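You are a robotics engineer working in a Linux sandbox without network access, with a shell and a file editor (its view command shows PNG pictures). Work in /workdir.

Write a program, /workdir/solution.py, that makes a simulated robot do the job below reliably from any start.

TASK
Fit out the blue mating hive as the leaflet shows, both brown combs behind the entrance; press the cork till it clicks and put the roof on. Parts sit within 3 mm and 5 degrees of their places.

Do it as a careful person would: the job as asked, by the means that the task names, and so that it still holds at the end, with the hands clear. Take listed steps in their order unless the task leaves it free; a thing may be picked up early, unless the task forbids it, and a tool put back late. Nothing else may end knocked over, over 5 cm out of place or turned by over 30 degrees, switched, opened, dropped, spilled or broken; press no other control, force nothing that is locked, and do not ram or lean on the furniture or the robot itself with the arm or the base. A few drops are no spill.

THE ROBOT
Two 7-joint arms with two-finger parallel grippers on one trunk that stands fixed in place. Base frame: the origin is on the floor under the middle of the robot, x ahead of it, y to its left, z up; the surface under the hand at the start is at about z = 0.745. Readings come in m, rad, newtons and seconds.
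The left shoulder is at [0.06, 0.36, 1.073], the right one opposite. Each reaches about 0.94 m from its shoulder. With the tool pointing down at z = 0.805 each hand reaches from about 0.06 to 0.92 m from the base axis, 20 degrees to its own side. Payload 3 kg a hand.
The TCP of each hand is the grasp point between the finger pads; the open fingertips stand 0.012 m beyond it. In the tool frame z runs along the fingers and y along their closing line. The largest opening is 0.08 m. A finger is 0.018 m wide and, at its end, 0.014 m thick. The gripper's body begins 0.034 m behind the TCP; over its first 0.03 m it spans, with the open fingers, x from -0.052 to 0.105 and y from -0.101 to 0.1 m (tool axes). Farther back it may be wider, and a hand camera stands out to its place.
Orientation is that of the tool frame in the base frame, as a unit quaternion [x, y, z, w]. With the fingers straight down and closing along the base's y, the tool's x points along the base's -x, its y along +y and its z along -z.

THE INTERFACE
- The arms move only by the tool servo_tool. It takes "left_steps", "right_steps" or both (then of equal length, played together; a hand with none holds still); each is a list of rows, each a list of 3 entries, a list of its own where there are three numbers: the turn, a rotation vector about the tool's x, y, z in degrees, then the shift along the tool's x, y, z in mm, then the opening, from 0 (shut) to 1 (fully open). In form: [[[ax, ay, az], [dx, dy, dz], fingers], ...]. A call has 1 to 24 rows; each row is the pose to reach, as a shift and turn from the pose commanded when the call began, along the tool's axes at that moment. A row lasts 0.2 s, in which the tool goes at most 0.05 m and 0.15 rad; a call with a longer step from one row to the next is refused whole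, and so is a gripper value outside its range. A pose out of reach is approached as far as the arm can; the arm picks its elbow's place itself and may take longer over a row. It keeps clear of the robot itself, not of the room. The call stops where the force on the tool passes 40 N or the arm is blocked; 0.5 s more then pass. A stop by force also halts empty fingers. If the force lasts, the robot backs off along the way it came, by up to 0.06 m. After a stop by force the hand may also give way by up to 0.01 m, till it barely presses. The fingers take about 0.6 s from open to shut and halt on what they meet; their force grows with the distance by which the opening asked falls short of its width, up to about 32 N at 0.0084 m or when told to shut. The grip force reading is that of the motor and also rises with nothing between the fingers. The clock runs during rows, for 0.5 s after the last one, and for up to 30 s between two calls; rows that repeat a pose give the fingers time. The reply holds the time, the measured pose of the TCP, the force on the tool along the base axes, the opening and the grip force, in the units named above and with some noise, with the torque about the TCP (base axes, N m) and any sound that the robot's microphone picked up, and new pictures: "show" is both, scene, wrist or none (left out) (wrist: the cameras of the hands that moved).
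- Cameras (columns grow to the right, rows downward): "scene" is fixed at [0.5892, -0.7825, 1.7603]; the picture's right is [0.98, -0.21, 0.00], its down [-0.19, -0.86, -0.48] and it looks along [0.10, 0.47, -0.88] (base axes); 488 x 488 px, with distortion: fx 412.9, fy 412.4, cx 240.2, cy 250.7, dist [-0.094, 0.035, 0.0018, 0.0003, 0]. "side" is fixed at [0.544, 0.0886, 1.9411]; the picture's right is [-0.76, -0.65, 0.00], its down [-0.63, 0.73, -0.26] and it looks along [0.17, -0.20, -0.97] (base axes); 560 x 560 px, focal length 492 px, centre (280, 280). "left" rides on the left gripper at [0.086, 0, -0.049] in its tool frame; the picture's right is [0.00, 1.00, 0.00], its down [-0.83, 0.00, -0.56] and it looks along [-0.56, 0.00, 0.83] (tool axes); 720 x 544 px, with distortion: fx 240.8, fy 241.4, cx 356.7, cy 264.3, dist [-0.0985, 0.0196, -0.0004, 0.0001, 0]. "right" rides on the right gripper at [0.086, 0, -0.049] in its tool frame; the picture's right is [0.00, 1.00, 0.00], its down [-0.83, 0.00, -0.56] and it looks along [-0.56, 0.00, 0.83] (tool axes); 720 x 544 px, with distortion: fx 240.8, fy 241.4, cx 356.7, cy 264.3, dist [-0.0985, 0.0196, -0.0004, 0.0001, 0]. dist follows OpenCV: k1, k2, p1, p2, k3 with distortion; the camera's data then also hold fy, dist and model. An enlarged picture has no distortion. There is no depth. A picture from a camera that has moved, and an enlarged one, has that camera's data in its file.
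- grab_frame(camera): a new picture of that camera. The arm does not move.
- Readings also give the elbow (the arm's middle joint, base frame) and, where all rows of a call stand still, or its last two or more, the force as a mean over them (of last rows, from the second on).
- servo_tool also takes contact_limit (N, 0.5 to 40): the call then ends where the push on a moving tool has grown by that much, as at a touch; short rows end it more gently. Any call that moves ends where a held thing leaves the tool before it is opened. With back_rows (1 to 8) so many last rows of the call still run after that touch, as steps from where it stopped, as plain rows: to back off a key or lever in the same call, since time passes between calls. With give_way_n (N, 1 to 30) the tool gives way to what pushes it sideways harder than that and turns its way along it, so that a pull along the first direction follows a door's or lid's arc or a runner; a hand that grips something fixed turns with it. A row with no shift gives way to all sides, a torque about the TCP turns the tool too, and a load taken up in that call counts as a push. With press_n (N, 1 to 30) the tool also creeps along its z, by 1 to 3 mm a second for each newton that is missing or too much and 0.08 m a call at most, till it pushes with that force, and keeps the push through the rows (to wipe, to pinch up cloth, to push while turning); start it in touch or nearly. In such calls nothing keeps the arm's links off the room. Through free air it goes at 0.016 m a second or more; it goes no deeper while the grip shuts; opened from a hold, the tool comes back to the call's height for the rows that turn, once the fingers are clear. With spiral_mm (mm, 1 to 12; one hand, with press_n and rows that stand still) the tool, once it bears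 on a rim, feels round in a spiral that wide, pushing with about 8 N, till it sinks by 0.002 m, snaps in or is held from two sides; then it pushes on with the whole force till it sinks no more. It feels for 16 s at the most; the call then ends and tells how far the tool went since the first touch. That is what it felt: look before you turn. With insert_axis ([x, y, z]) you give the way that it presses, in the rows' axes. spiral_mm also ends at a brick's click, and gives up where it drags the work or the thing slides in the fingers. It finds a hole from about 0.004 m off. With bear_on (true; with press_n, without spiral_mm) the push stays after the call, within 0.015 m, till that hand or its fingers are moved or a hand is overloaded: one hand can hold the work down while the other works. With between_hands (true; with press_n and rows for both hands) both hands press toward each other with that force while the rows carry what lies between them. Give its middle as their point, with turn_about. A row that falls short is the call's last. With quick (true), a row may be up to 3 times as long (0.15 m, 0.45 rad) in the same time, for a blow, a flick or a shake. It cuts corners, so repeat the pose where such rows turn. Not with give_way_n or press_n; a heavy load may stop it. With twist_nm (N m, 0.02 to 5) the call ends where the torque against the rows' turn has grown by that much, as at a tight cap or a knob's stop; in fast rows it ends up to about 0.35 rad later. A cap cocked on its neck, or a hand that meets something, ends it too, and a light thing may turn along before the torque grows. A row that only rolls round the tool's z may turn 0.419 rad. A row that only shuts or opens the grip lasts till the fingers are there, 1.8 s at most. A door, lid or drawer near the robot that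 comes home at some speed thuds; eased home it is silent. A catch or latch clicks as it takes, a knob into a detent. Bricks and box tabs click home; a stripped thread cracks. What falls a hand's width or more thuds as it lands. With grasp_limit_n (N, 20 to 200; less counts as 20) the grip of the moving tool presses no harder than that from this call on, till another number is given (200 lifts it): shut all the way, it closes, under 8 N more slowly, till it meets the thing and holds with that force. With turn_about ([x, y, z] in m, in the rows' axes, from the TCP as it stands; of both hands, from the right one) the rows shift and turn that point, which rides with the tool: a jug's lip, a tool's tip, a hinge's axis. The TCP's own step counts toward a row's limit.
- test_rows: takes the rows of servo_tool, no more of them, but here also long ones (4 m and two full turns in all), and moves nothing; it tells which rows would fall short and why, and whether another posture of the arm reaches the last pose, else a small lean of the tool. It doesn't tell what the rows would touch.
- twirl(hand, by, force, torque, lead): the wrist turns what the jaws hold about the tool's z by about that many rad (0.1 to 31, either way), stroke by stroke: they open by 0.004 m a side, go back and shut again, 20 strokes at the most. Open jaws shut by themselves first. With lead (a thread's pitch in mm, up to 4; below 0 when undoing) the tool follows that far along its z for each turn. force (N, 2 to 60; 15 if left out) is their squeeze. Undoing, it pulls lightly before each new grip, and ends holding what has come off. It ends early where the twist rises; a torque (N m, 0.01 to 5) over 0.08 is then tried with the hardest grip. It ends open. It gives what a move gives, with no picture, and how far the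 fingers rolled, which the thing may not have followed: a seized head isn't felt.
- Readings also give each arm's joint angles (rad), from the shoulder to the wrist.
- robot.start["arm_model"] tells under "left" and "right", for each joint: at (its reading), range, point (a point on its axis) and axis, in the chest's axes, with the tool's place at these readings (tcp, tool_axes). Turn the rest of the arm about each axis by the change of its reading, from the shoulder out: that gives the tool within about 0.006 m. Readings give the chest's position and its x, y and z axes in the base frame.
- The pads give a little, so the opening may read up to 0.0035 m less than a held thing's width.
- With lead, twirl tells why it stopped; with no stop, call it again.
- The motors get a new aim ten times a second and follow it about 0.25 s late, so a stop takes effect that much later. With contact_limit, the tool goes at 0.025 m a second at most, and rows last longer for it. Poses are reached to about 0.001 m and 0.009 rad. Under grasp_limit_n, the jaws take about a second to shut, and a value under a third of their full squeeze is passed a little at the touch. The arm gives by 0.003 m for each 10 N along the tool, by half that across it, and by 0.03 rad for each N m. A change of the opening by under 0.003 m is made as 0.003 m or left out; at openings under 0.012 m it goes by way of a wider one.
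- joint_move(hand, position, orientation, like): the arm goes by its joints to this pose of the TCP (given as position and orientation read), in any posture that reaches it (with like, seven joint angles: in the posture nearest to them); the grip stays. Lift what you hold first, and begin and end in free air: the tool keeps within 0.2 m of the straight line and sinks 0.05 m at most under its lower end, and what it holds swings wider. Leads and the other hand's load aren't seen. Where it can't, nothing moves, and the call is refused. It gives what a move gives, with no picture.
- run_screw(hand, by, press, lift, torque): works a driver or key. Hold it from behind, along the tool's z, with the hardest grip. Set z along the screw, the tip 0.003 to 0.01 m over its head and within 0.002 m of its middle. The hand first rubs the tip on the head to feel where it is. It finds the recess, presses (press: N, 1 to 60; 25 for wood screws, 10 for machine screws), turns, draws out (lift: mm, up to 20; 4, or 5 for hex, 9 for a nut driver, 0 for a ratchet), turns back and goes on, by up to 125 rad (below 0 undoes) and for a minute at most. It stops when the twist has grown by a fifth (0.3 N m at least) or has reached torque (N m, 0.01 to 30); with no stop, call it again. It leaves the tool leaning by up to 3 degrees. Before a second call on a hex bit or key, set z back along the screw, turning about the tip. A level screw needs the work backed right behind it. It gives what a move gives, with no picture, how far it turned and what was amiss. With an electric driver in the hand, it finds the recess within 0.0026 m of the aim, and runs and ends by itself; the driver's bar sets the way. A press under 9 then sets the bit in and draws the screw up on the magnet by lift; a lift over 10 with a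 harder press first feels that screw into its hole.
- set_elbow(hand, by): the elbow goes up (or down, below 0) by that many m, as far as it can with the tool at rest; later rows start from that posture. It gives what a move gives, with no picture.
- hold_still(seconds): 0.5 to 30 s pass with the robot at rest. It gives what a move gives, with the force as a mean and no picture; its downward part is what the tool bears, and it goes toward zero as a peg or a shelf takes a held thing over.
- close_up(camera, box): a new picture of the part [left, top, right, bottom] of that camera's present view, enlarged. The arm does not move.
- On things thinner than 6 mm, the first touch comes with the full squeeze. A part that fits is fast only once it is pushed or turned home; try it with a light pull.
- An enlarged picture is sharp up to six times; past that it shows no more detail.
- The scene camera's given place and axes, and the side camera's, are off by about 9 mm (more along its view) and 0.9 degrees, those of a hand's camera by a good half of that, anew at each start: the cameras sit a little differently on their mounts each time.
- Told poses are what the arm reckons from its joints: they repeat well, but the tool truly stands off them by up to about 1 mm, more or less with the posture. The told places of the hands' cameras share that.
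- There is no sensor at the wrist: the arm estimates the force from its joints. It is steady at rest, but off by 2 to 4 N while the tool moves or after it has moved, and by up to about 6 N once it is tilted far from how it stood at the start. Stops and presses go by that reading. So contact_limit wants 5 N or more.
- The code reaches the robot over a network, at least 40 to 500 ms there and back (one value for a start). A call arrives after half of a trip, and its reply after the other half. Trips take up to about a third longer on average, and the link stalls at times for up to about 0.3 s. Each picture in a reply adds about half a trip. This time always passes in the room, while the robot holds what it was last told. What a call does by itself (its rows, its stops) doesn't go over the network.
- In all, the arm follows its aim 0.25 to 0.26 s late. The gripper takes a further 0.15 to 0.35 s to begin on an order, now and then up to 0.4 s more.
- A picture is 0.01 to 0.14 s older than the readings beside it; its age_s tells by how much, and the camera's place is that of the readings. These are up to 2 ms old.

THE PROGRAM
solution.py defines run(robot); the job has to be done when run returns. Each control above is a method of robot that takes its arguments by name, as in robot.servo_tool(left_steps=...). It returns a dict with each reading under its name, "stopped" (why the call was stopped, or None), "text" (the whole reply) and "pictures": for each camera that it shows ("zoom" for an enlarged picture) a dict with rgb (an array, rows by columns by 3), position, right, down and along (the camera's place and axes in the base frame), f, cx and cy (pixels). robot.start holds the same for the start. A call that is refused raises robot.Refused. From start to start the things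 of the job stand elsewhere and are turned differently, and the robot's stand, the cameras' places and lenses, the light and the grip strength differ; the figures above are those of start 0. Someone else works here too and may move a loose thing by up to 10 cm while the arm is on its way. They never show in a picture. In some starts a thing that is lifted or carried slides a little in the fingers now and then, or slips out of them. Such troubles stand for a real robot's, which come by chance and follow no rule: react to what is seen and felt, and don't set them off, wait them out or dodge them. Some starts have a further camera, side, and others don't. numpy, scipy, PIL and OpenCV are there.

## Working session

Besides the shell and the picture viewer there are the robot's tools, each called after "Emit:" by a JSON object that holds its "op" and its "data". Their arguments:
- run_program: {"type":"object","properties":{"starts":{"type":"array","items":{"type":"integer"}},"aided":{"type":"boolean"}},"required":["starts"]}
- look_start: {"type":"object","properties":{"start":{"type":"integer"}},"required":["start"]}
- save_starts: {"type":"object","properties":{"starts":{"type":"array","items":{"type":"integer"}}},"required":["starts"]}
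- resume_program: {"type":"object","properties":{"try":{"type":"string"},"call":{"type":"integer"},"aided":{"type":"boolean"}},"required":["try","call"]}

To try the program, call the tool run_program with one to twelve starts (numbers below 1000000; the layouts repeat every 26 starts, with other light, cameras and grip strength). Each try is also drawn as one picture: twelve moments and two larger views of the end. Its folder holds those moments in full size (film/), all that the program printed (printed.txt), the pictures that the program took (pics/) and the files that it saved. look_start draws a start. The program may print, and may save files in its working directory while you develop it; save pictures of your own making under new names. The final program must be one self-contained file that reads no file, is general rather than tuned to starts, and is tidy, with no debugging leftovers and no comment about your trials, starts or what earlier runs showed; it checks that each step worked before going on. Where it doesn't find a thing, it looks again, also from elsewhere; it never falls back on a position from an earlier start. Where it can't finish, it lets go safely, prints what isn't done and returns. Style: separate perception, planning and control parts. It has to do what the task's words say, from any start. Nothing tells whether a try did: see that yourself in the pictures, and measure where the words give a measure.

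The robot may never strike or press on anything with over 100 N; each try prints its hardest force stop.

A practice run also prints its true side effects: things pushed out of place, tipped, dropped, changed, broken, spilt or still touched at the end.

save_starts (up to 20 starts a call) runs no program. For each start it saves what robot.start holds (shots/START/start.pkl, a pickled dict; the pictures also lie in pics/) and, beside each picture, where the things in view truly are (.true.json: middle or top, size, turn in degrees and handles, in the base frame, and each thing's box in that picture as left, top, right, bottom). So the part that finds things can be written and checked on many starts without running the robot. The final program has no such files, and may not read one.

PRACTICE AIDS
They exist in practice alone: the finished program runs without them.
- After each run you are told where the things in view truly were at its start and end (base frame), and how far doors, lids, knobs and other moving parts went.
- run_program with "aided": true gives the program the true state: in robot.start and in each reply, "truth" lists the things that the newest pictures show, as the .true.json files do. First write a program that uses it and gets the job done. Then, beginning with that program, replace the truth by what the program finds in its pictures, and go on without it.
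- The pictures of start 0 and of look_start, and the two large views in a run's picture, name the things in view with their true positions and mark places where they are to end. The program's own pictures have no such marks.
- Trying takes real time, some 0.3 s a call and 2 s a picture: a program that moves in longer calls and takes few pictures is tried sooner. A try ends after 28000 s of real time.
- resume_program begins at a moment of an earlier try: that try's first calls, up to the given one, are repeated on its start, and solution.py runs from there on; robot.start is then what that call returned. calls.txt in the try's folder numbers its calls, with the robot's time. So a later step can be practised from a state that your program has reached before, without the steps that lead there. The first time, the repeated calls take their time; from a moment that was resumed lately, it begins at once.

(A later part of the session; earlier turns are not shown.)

View /workdir/v/m.png

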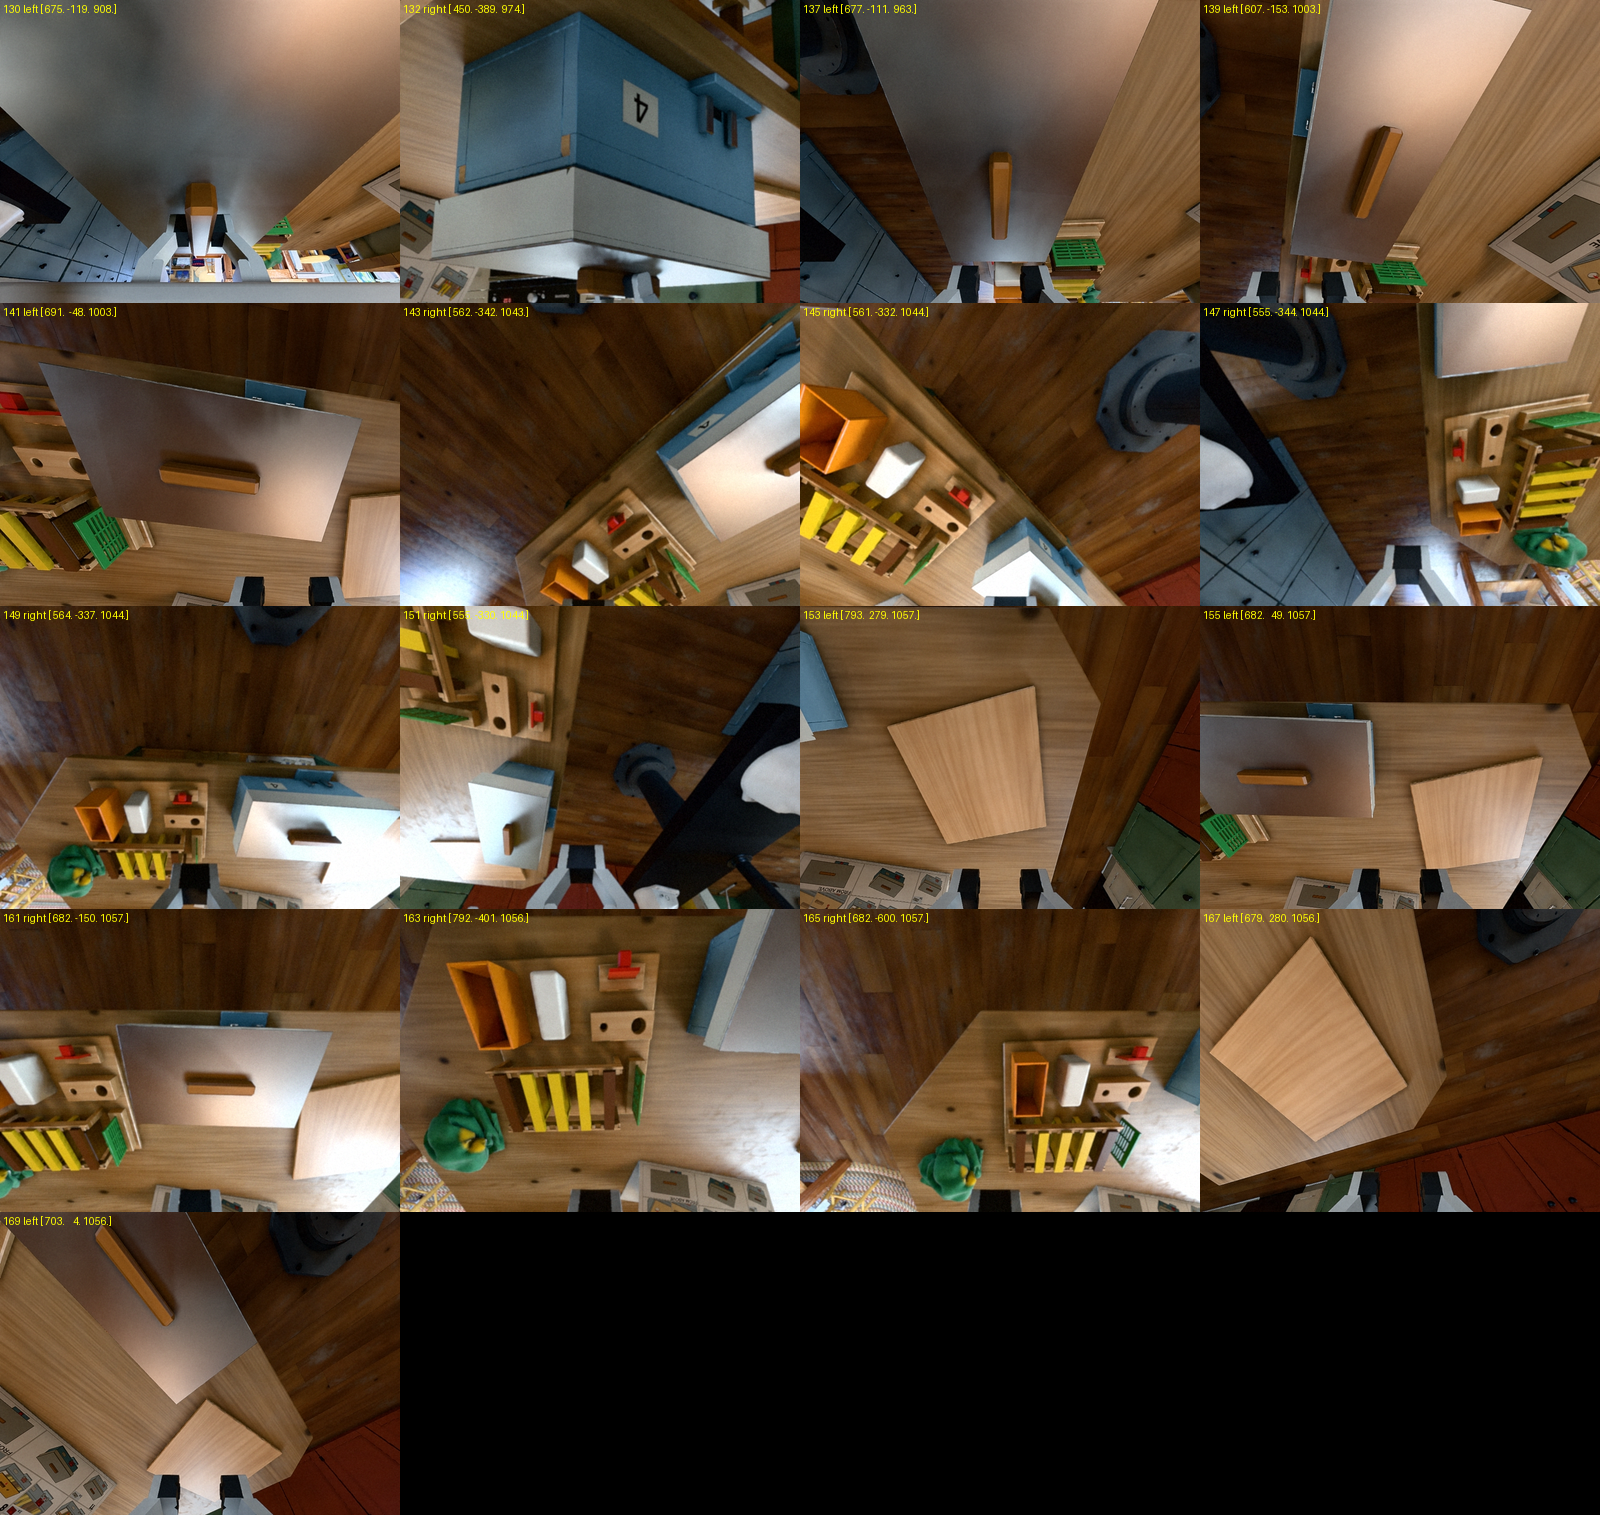

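```bash
cd /workdir && wc -l src/* && cat src/a_geometry.py src/b_models.py
```

```text
   234 src/a_geometry.py
   250 src/b_models.py
   285 src/c_fitting.py
   223 src/d_finding.py
   202 src/e_world.py
   117 src/f_kinematics.py
   152 src/g1_room.py
   195 src/g2_grasps.py
    93 src/g3_pushes.py
    63 src/g4_tight.py
   134 src/h_arm.py
   186 src/i_mover.py
   160 src/j_skills.py
   159 src/k_job.py
  2453 total
import functools
import itertools
from dataclasses import dataclass, field, replace

import cv2
import numpy as np
from scipy import ndimage
from scipy.spatial import ConvexHull
from scipy.spatial.transform import Rotation

# ======================================================================================
# Geometry: rigid poses (4 x 4, metres) and solids made of convex pieces
# ======================================================================================

MM = 0.001
DEG = np.pi / 180
EX, EY, EZ = np.eye(3)


def pose(rotation=None, position=(0, 0, 0)):
    result = np.eye(4)
    if rotation is not None:
        result[:3, :3] = rotation
    result[:3, 3] = position
    return result


def shift(x=0.0, y=0.0, z=0.0):
    return pose(None, (x, y, z))


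def rot(axis, angle=1.0):
    return Rotation.from_rotvec(np.asarray(axis, float) * angle).as_matrix()


def rotvec(rotation):
    return Rotation.from_matrix(rotation[:3, :3]).as_rotvec()


def inverse(frame):
    return pose(frame[:3, :3].T, -frame[:3, :3].T @ frame[:3, 3])


def apply(frame, points):
    return np.asarray(points) @ frame[:3, :3].T + frame[:3, 3]


def apply_all(frames, points):
    return points @ frames[:, :3, :3].transpose(0, 2, 1) + frames[:, None, :3, 3]


def moved(frame, offset):
    return pose(frame[:3, :3], frame[:3, 3] + offset)


def unit(vector):
    vector = np.asarray(vector, float)
    return vector / np.maximum(np.linalg.norm(vector, axis=-1, keepdims=True), 1e-12)


def norm(vector):
    return float(np.linalg.norm(vector))


def angle_between(first, second):
    """The angle of the turn that takes one pose's axes into the other's."""
    return float(np.arccos(np.clip((np.sum(first[:3, :3] * second[:3, :3]) - 1) / 2, -1, 1)))


def distance(first, second):
    return norm(first[:3, 3] - second[:3, 3])


def tilt_of(frame):
    return float(np.arccos(np.clip(frame[2, 2], -1, 1)))


def yaw_of(frame):
    return float(np.arctan2(frame[1, 0] - frame[0, 1], frame[0, 0] + frame[1, 1]))


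def upright(x, y, z, yaw):
    return pose(rot(EZ, yaw), (x, y, z))


def align(first, second):
    """The smallest rotation that takes one direction into another."""
    first, second = unit(first), unit(second)
    axis = np.cross(first, second)
    if norm(axis) < 1e-9:
        if first @ second > 0:
            return np.eye(3)
        axis = np.cross(first, EX if abs(first[0]) < 0.9 else EY)
    return rot(unit(axis), np.arccos(np.clip(first @ second, -1, 1)))


def between(first, second, share):
    turn = rotvec(first[:3, :3].T @ second[:3, :3])
    return pose(first[:3, :3] @ rot(turn, share), first[:3, 3] + share * (second[:3, 3] - first[:3, 3]))


class Piece:
    """A convex solid: the hull of points given in millimetres."""

    def __init__(self, points, material):
        self.points = np.asarray(points, float) * MM
        self.material = material
        hull = ConvexHull(self.points)
        planes, face_of = [], []
        for equation in hull.equations:
            same = [k for k, plane in enumerate(planes) if np.abs(plane - equation).max() < 1e-6]
            face_of.append(same[0] if same else len(planes))
            if not same:
                planes.append(equation)
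        self.normals, self.offsets = np.array(planes)[:, :3], -np.array(planes)[:, 3]
        edges = [(*np.delete(corners, k), face_of[facet], face_of[other])
                 for facet, corners in enumerate(hull.simplices)
                 for k, other in enumerate(hull.neighbors[facet]) if face_of[facet] < face_of[other]]
        self.edges, self.triangles = np.array(edges), hull.simplices
        self.centre = (self.points.min(0) + self.points.max(0)) / 2
        self.radius = np.linalg.norm(self.points - self.centre, axis=1).max()


class Solid:
    """A union of convex pieces."""

    def __init__(self, pieces):
        self.pieces = list(pieces)
        self.points = np.vstack([piece.points for piece in self.pieces])
        self.low, self.high = self.points.min(0), self.points.max(0)
        self.centre = (self.low + self.high) / 2
        self.radius = np.linalg.norm(self.points - self.centre, axis=1).max()
        first = np.cumsum([0] + [len(piece.points) for piece in self.pieces])
        self.edge_ends = np.vstack([piece.edges[:, :2] + at for piece, at in zip(self.pieces, first)])
        self.edge_normals = np.vstack([piece.normals[piece.edges[:, 2:]] for piece in self.pieces])
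        self.piece_centres = np.array([piece.centre for piece in self.pieces])
        self.piece_radii = np.array([piece.radius for piece in self.pieces])

    @functools.lru_cache(maxsize=None)
    def skin(self, spacing):
        """Points all over the surface."""
        points = []
        for piece in self.pieces:
            for corners in piece.points[piece.triangles]:
                count = int(np.linalg.norm(corners - np.roll(corners, 1, 0), axis=1).max() / spacing * 1.5) + 1
                first, second = np.triu_indices(count + 1)
                points.append(np.column_stack([first, second - first, count - second]) @ corners / count)
        points = np.vstack(points)
        outermost = np.argsort(-np.linalg.norm(points - self.centre, axis=1))
        cells = np.round(points[outermost] / spacing)
        return points[outermost[np.unique(cells, axis=0, return_index=True)[1]]]

    def gaps(self, points, reach):
        """How far each point (in the solid's frame) stands off it, up to reach."""
        flat = points.reshape(-1, 3)
        result = np.full(len(flat), reach)
        near = np.flatnonzero(np.all((flat > self.low - reach) & (flat < self.high + reach), axis=1))
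        for piece in self.pieces if len(near) else ():
            result[near] = np.minimum(result[near], (flat[near] @ piece.normals.T - piece.offsets).max(1))
        return result.reshape(points.shape[:-1])


@dataclass(eq=False)
class Body:
    """A solid at a pose."""
    name: str
    solid: Solid
    pose: np.ndarray

    @property
    def middle(self):
        return apply(self.pose, self.solid.centre)

    @property
    def corners(self):
        return apply(self.pose, self.solid.points)

    def at(self, new_pose):
        return Body(self.name, self.solid, new_pose)


def cast(origin, directions, bodies):
    """First hits of unit rays: their length, the normal and material there, and the body's index."""
    count = len(directions)
    length, normal = np.full(count, np.inf), np.zeros((count, 3))
    material, owner = np.full(count, "", object), np.full(count, -1)
    for index, body in enumerate(bodies):
        turn = body.pose[:3, :3]
        start, ways = (origin - body.pose[:3, 3]) @ turn, directions @ turn
        offsets = body.solid.piece_centres - start
        passing = (offsets ** 2).sum(1) - (ways @ offsets.T) ** 2 < body.solid.piece_radii ** 2
        for k in np.flatnonzero(passing.any(0)):
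            piece, rays = body.solid.pieces[k], np.flatnonzero(passing[:, k])
            slope = ways[rays] @ piece.normals.T
            slope[np.abs(slope) < 1e-12] = 1e-12
            crossing = (piece.offsets - piece.normals @ start) / slope
            entries = np.where(slope < 0, crossing, -np.inf)
            face, entry = entries.argmax(1), entries.max(1)
            hit = (entry < np.where(slope > 0, crossing, np.inf).min(1)) & (entry > 0) & (entry < length[rays])
            rays = rays[hit]
            length[rays], normal[rays] = entry[hit], piece.normals[face[hit]] @ turn.T
            material[rays], owner[rays] = piece.material, index
    return length, normal, material, owner


def box(xs, ys, zs, material):
    return Piece(list(itertools.product(xs, ys, zs)), material)


def bevelled(xs, ys, zs, bevel, material):
    """A box with all its edges cut off."""
    spans = [sorted(span) for span in (xs, ys, zs)]
    inner = [(low + bevel, high - bevel) for low, high in spans]
    return Piece([point for axis in range(3)
                  for point in itertools.product(*[(spans if k == axis else inner)[k] for k in range(3)])], material)


def rounded(xs, ys, zs, radius, material):
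    """A box with all its edges rounded."""
    steps = np.arange(5) * np.pi / 8
    octant = np.array([EZ] + [rot(EZ, around) @ rot(EY, down) @ EZ for down in steps[1:] for around in steps])
    middle, half = np.mean([xs, ys, zs], axis=1), np.ptp([xs, ys, zs], axis=1) / 2
    return Piece(np.vstack([middle + signs * (half - radius + radius * octant)
                            for signs in itertools.product((-1, 1), repeat=3)]), material)


def prism(profile_xz, ys, material):
    return Piece([(x, y, z) for x, z in profile_xz for y in ys], material)


def turned(profile_rz, material, centre=(0, 0), sides=24):
    angles = np.arange(sides) * 2 * np.pi / sides
    return Piece([(centre[0] + r * np.cos(a), centre[1] + r * np.sin(a), z)
                  for r, z in profile_rz for a in angles], material)
# ======================================================================================
# Models: the things of the job and the gripper (millimetres, origin at the bottom's middle)
# ======================================================================================

TABLE = 0.745
BOARD = 12 * MM
ROUND = 24          # turns about its axis that stand for a round thing's


@dataclass
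class Colour:
    """A hue, and the saturations and brightnesses from which a pixel begins to count and counts fully."""
    hue: float
    spread: float
    saturation: tuple
    brightness: tuple = (8, 20)
    stands_out: bool = True     # from the wood around it


COLOURS = {
    "blue": Colour(205, 28, (0.10, 0.22)),
    "red": Colour(6, 11, (0.55, 0.72)),
    "purple": Colour(280, 28, (0.30, 0.45)),
    "green": Colour(118, 38, (0.30, 0.45)),
    "yellow": Colour(47, 9, (0.58, 0.70)),
    "orange": Colour(27, 11, (0.62, 0.96), (30, 55)),
    "white": Colour(0, 400, (0.52, 0.20), (50, 90), False),
    "brown": Colour(25, 16, (0.15, 0.35), (175, 140), False),
}

SLOTS_X = (-95, -63, -31, 1, 33)
EXCLUDER_X, FEEDER_X, ENTRANCE_X = 52, 85, -47
RACK_X, RACK_Y = (-63, -20, 23, 66, 109), 65


def hive_solid():
    pieces = [box((-119, 119), (-59.7, 59.7), (0, 8), "blue"),
              box((ENTRANCE_X - 40, ENTRANCE_X + 40), (-85, -59.7), (1.5, 7.7), "blue")]
    gaps = [(x - 9.7, x + 9.7) for x in SLOTS_X] + [(EXCLUDER_X - 2.7, EXCLUDER_X + 2.7)]
    ends = [-111.5, *itertools.chain(*gaps), 111.5]
    for side in (-1, 1):
        pieces += [box((-119, 119), (side * 48, side * 59.7), (0, 81.7), "blue"),
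                   box((-119, 119), (side * 55, side * 59.7), (0, 100), "blue"),
                   box((side * 111.5, side * 119), (-59.7, 59.7), (0, 94.5), "blue"),
                   box((side * 114.4, side * 119), (-59.7, 59.7), (0, 100), "blue"),
                   box((ENTRANCE_X + side * 21, ENTRANCE_X + side * 25.8), (-68, -59.7), (7.7, 39.2), "steel"),
                   box((ENTRANCE_X + side * 15, ENTRANCE_X + side * 21), (-68, -64.7), (7.7, 39.2), "steel")]
        pieces += [box((EXCLUDER_X + way * 2.7, EXCLUDER_X + way * 6.3), (side * 42, side * 48), (8, 85.2), "wood")
                   for way in (-1, 1)]
        for start, end in zip(ends[::2], ends[1::2]):
            tops = (start + 2 * (start > ends[0]), end - 2 * (end < ends[-1]))
            profile = [*itertools.product((start, end), (81.7, 90.4)), *((x, 94.5) for x in tops)]
            pieces.append(prism(profile, (side * 48, side * 55), "wood"))
    return Solid(pieces)


def feeder_solid():
    pieces = [box((-22, 22), (-43.6, 43.6), (0, 3), "orange")]
    for side in (-1, 1):
        pieces += [box((side * 22, side * 25), (-46.4, 46.4), (0, 83.6), "orange"),
                   box((-22, 22), (side * 43.6, side * 46.4), (0, 83.6), "orange")]
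    return Solid(pieces)


def frame_solid(colour, comb_half):
    pieces = [box((-9, 9), (-53.5, 53.5), (66, 78), colour), box((-6, 6), (-44, 44), (0, 4), colour),
              box((-comb_half, comb_half), (-39.5, 39.5), (4, 66), colour)]
    return Solid(pieces + [box((-6, 6), (side * 39.5, side * 44), (0, 66), colour) for side in (-1, 1)])


def cover_solid():
    holes = [turned([(radius, 5), (radius, 6.02)], "hole", (x, 0)) for x, radius in ((ENTRANCE_X, 6.1), (FEEDER_X, 11))]
    return Solid([box((-113, 113), (-53.5, 53.5), (0, 6), "amber"),
                  bevelled((-10, 45), (-7, 7), (5.9, 20), 2, "handle"), *holes])


def frame_board_solid():
    pieces = [box((-140, 140), (-135, 135), (0, 12), "wood"),
              box((-115.5, -49.5), (-122.5, -92.5), (12, 27), "wood"),
              box((-103.5, -61.5), (-110, -105), (26, 27.02), "hole"),
              box((-132, -34), (-64.5, -25.5), (12, 46), "wood"),
              turned([(6.1, 45), (6.1, 46.02)], "hole", (-54.5, -45)),
              box((-130, -102), (RACK_Y - 55, RACK_Y + 55), (12, 35), "wood")]
    for side in (-1, 1):
        rail = (RACK_Y + side * 48, RACK_Y + side * 58)
        pieces += [box((-84, 131), rail, (74, 86), "wood"),
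                   box((-84, 131), (RACK_Y + side * 55, RACK_Y + side * 58), (86, 90), "wood"),
                   box((-84, -74), rail, (12, 74), "wood"), box((121, 131), rail, (12, 74), "wood")]
    return Solid(pieces)


@functools.lru_cache(maxsize=None)
def finger_solid(opening_mm):
    pieces = []
    for side in (-1, 1):
        def across(*ys):
            return [side * (opening_mm / 2 + y) for y in ys]
        pieces += [prism([(x * half, z) for half, z in ((9.3, -7.5), (9.3, 9), (6.5, 11.8)) for x in (-1, 1)],
                         across(0, 15.3), "robot"),
                   Piece([(x * half, y, z) for half, ys, z in ((9.5, (1, 16), -7), (11, (12, 27), -23))
                          for x in (-1, 1) for y in across(*ys)], "robot"),
                   box((-11, 11), across(10, 27), (-36, -23), "robot")]
    return Solid(pieces)


PALM = Solid([
    Piece([(x * half, y, z) for half, z in ((21, -34), (31, -65), (31, -112)) for x in (-1, 1) for y in (-102, 102)],
          "robot"),
    box((-53, -20), (-14, 14), (-84, -46), "robot"),
    Piece([(x, y, z) for x, z in ((76, -51), (112, -51), (112, -85), (30, -105), (30, -85)) for y in (-15, 15)],
          "lens"),
    box((-25, 25), (-105, 95), (-160, -112), "robot"),
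    turned([(48, -112), (55, -260)], "robot", sides=12)])


def gripper_solid(opening):
    pieces = [piece for piece in PALM.pieces if piece.material == "robot"]
    return Solid([*finger_solid(round(opening / MM)).pieces, *pieces])


@dataclass
class Site:
    """A place where the pads can hold a thing: its middle, the closing line, the width and a cost."""
    point: tuple
    closing: np.ndarray
    width: float
    cost: float = 0.0
    play: float = 9.0       # how much wider the jaws come
    step: float = 15.0      # degrees between the sides from which they may come


@dataclass(eq=False)
class Kind:
    solid: Solid
    colour: str = None      # by which it can be found in any pose
    spins: int = 1          # equal turns about z that leave it, and its sites, as they were
    sites: list = ()
    rests: tuple = (EZ,)    # its own directions that may point up when it is set down
    flats: tuple = (EZ,)    # those that point up where it shows level faces to find it by
    on_table: bool = False  # always stands upright on the bare table
    lid: bool = False       # hides its seat from the camera
    flips: bool = False     # is the same upside down
    squeeze: float = 200    # the hardest grip that it may be given, in N

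    @property
    def least_support(self):
        """How well pictures have to bear it out; the plain outline of a lid is easily met by chance."""
        return 0.62 if self.lid else 0.38


def frame_kind(colour, comb_half):
    sites = [Site((0, 0, 72), EX, 18), Site((0, 25, 72), EX, 18, 1.5), Site((0, 54, 72), EZ, 12, 3)]
    return Kind(frame_solid(colour, comb_half), colour, 2, sites, rests=(), flats=(EX,))


BROWN_COMB, YELLOW_FRAME = frame_kind("brown", 8.5), frame_kind("yellow", 1)

KINDS = {
    "hive": Kind(hive_solid(), on_table=True, rests=(), sites=[
        site for side in (-1, 1) for site in (*(Site((x, side * 53.85, 91), EY, 11.7) for x in (-79, -15, 17)),
                                              Site((side * 115.25, 0, 89), EX, 7.5, 1),
                                              Site((0, side * 57.35, 99), EY, 4.7, 2))]),
    "frame board": Kind(frame_board_solid(), on_table=True),
    "roof board": Kind(Solid([box((-135, 135), (-145, 145), (0, 12), "wood")]), spins=2, on_table=True),
    "feeder": Kind(feeder_solid(), "orange", 2, [
        Site((23.5, 0, 77), EX, 3), Site((0, 45, 77), EY, 3, 1),
        *(Site((0, y, z), EX, 50, 1) for y in (0, 32) for z in (12, 42, 74))]),
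    "fondant": Kind(Solid([rounded((-17.7, 17.7), (-39, 39), (0, 66), 5, "white")]), "white", 2, [
        Site((0, 0, 58), EX, 36), Site((0, 29, 33), EX, 36, 1), Site((7, 0, 33), EZ, 66, 1),
        *(Site((0, y, 54), EX, 36, 1) for y in (-29, 29))], rests=(EZ, EY), flips=True, squeeze=20),
    "excluder": Kind(Solid([box((-2, 2), (-47, 47), (0, 84), "green")]), "green", 2, [
        Site((0, 0, 76), EX, 4), *(Site((0, 40, z), EX, 4, 2) for z in (42, 76))], rests=(), flats=(), flips=True),
    "brown comb 1": BROWN_COMB, "brown comb 2": BROWN_COMB,
    "yellow frame 1": YELLOW_FRAME, "yellow frame 2": YELLOW_FRAME, "yellow frame 3": YELLOW_FRAME,
    "gate": Kind(Solid([box((-20, 20), (-2, 2), (0, 52), "red"), bevelled((-8, 8), (-19, -1.9), (36, 52), 2, "red")]),
                 "red", 1, [Site((0, -12.5, 45), EX, 16), Site((0, 0, 8), EY, 4, 1),
                            *(Site((0, 0, z), EX, 40, 0.5) for z in (12, 28, 42)),
                            *(Site((x, 0, 18), EY, 4, 1) for x in (-13, 13)),
                            *(Site((x, 0, 26), EZ, 52, 1.5) for x in (-13, 13))],
                 rests=(-EY, rot(EX, -65 * DEG) @ EZ), flats=()),
    "inner cover": Kind(cover_solid(), sites=[Site((1, 0, 14), EY, 14), Site((18, 0, 14), EY, 14, 1)], lid=True),
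    "cell holder": Kind(Solid([turned([(2, 0), (4.3, 5), (5, 12), (5, 22)], "wax"), turned([(5, 22), (5, 30)], "cup"),
                               turned([(11.8, 30), (11.8, 33)], "purple"),
                               turned([(6.7, 33), (6.7, 46), (5.7, 47)], "purple")]), "purple", ROUND,
                        [Site((0, 0, 41), EX, 13.4, step=7.5), Site((0, 0, 41), EX, 13.4, 2, 4.6, 7.5),
                         Site((0, 0, 31.5), EX, 23.6, 3)], rests=(rot(EY, 74 * DEG) @ EZ,), flats=()),
    "cork": Kind(Solid([turned([(8.7, 0), (10.2, 5), (10.2, 11)], "cork"),
                        turned([(14.9, 11), (14.9, 24.5), (13.4, 26)], "cork")]), None, ROUND,
                 [Site((0, 0, 19), EX, 29.8), Site((0, 0, 5), EX, 20.4, 2)], flats=(EZ, -EZ)),
    "roof": Kind(Solid([box((-127.2, 127.2), (-68, 68), (0, 43), "grey"), box((-128, 128), (-69, 69), (43, 44), "tin"),
                        bevelled((-45, 45), (-8, 8), (43.9, 63), 3, "handle")]), None, 2,
                 [Site((0, 0, 53), EY, 16), Site((18, 0, 53), EY, 16, 1.5)], lid=True),
}


@dataclass(eq=False)
class Place:
    """Where a part goes: what it goes into (None for the open table) and its pose there."""
    base: str
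    seat: np.ndarray
    entry: float = 0.0      # how far above its seat the part meets the narrowest spot
    drop: float = 2 * MM    # how far it may slide into its seat by itself


def place(base, position_mm, entry_mm, drop_mm, turn=None):
    return Place(base, pose(turn, np.multiply(position_mm, MM)), entry_mm * MM, drop_mm * MM)


# The leaflet's steps.
LEAFLET = {
    "feeder": place("hive", (FEEDER_X, 0, 8), 86.5, 4),
    "fondant": place("feeder", (0, 0, 3), 81, 45),
    "excluder": place("hive", (EXCLUDER_X, 0, 8), 77.2, 18),
    "brown comb 1": place("hive", (SLOTS_X[1], 0, 16), 18, 19),
    "brown comb 2": place("hive", (SLOTS_X[2], 0, 16), 18, 19),
    "yellow frame 1": place("hive", (SLOTS_X[0], 0, 16), 18, 19),
    "yellow frame 2": place("hive", (SLOTS_X[3], 0, 16), 18, 19),
    "yellow frame 3": place("hive", (SLOTS_X[4], 0, 16), 18, 19),
    "gate": place("hive", (ENTRANCE_X, -62, 8), 31.2, 16),
    "inner cover": place("hive", (0, 0, 94.5), 5.5, 2),
    "cell holder": place("inner cover", (ENTRANCE_X, 0, -24), 30, 10),
    "cork": place("inner cover", (FEEDER_X, 0, -5), 11, 2),
    "roof": place("hive", (0, 0, 85), 15, 2),
}

# The stands on the frame board: the parts are looked for there first, and can be put there to take a new grip.
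RACK = [place("frame board", (x, RACK_Y, 20), 70, 4) for x in RACK_X]
STANDS = {
    KINDS["excluder"]: [place("frame board", (-116, RACK_Y, 12), 23, 4)],
    BROWN_COMB: RACK,
    YELLOW_FRAME: RACK,
    KINDS["gate"]: [place("frame board", (-82.5, -107.5, 12), 15, 8, rot(EZ, turn)) for turn in (0, np.pi)],
    KINDS["cell holder"]: [place("frame board", (-54.5, -45, 16), 30, 10)],
    KINDS["cork"]: [place("frame board", (-111, -45, 35), 11, 4)],
}


def body_of(name, at):
    return Body(name, KINDS[name].solid, at)


def twins_of(name, at):
    """All poses in which the thing looks and works as it does at this one."""
    count = KINDS[name].spins
    if count == ROUND:
        level = np.cross(at[:3, 2], EZ) if np.sin(tilt_of(at)) > 0.2 else np.cross(EY, at[:3, 2])
        at = pose(np.column_stack([unit(level), np.cross(at[:3, 2], unit(level)), at[:3, 2]]), at[:3, 3])
    overturned = pose(rot(EX, np.pi), EZ * KINDS[name].solid.high[2])
    return np.array([at @ pose(rot(EZ, 2 * np.pi * k / count)) @ flip
                     for flip in (np.eye(4), overturned)[:1 + KINDS[name].flips] for k in range(count)])
```

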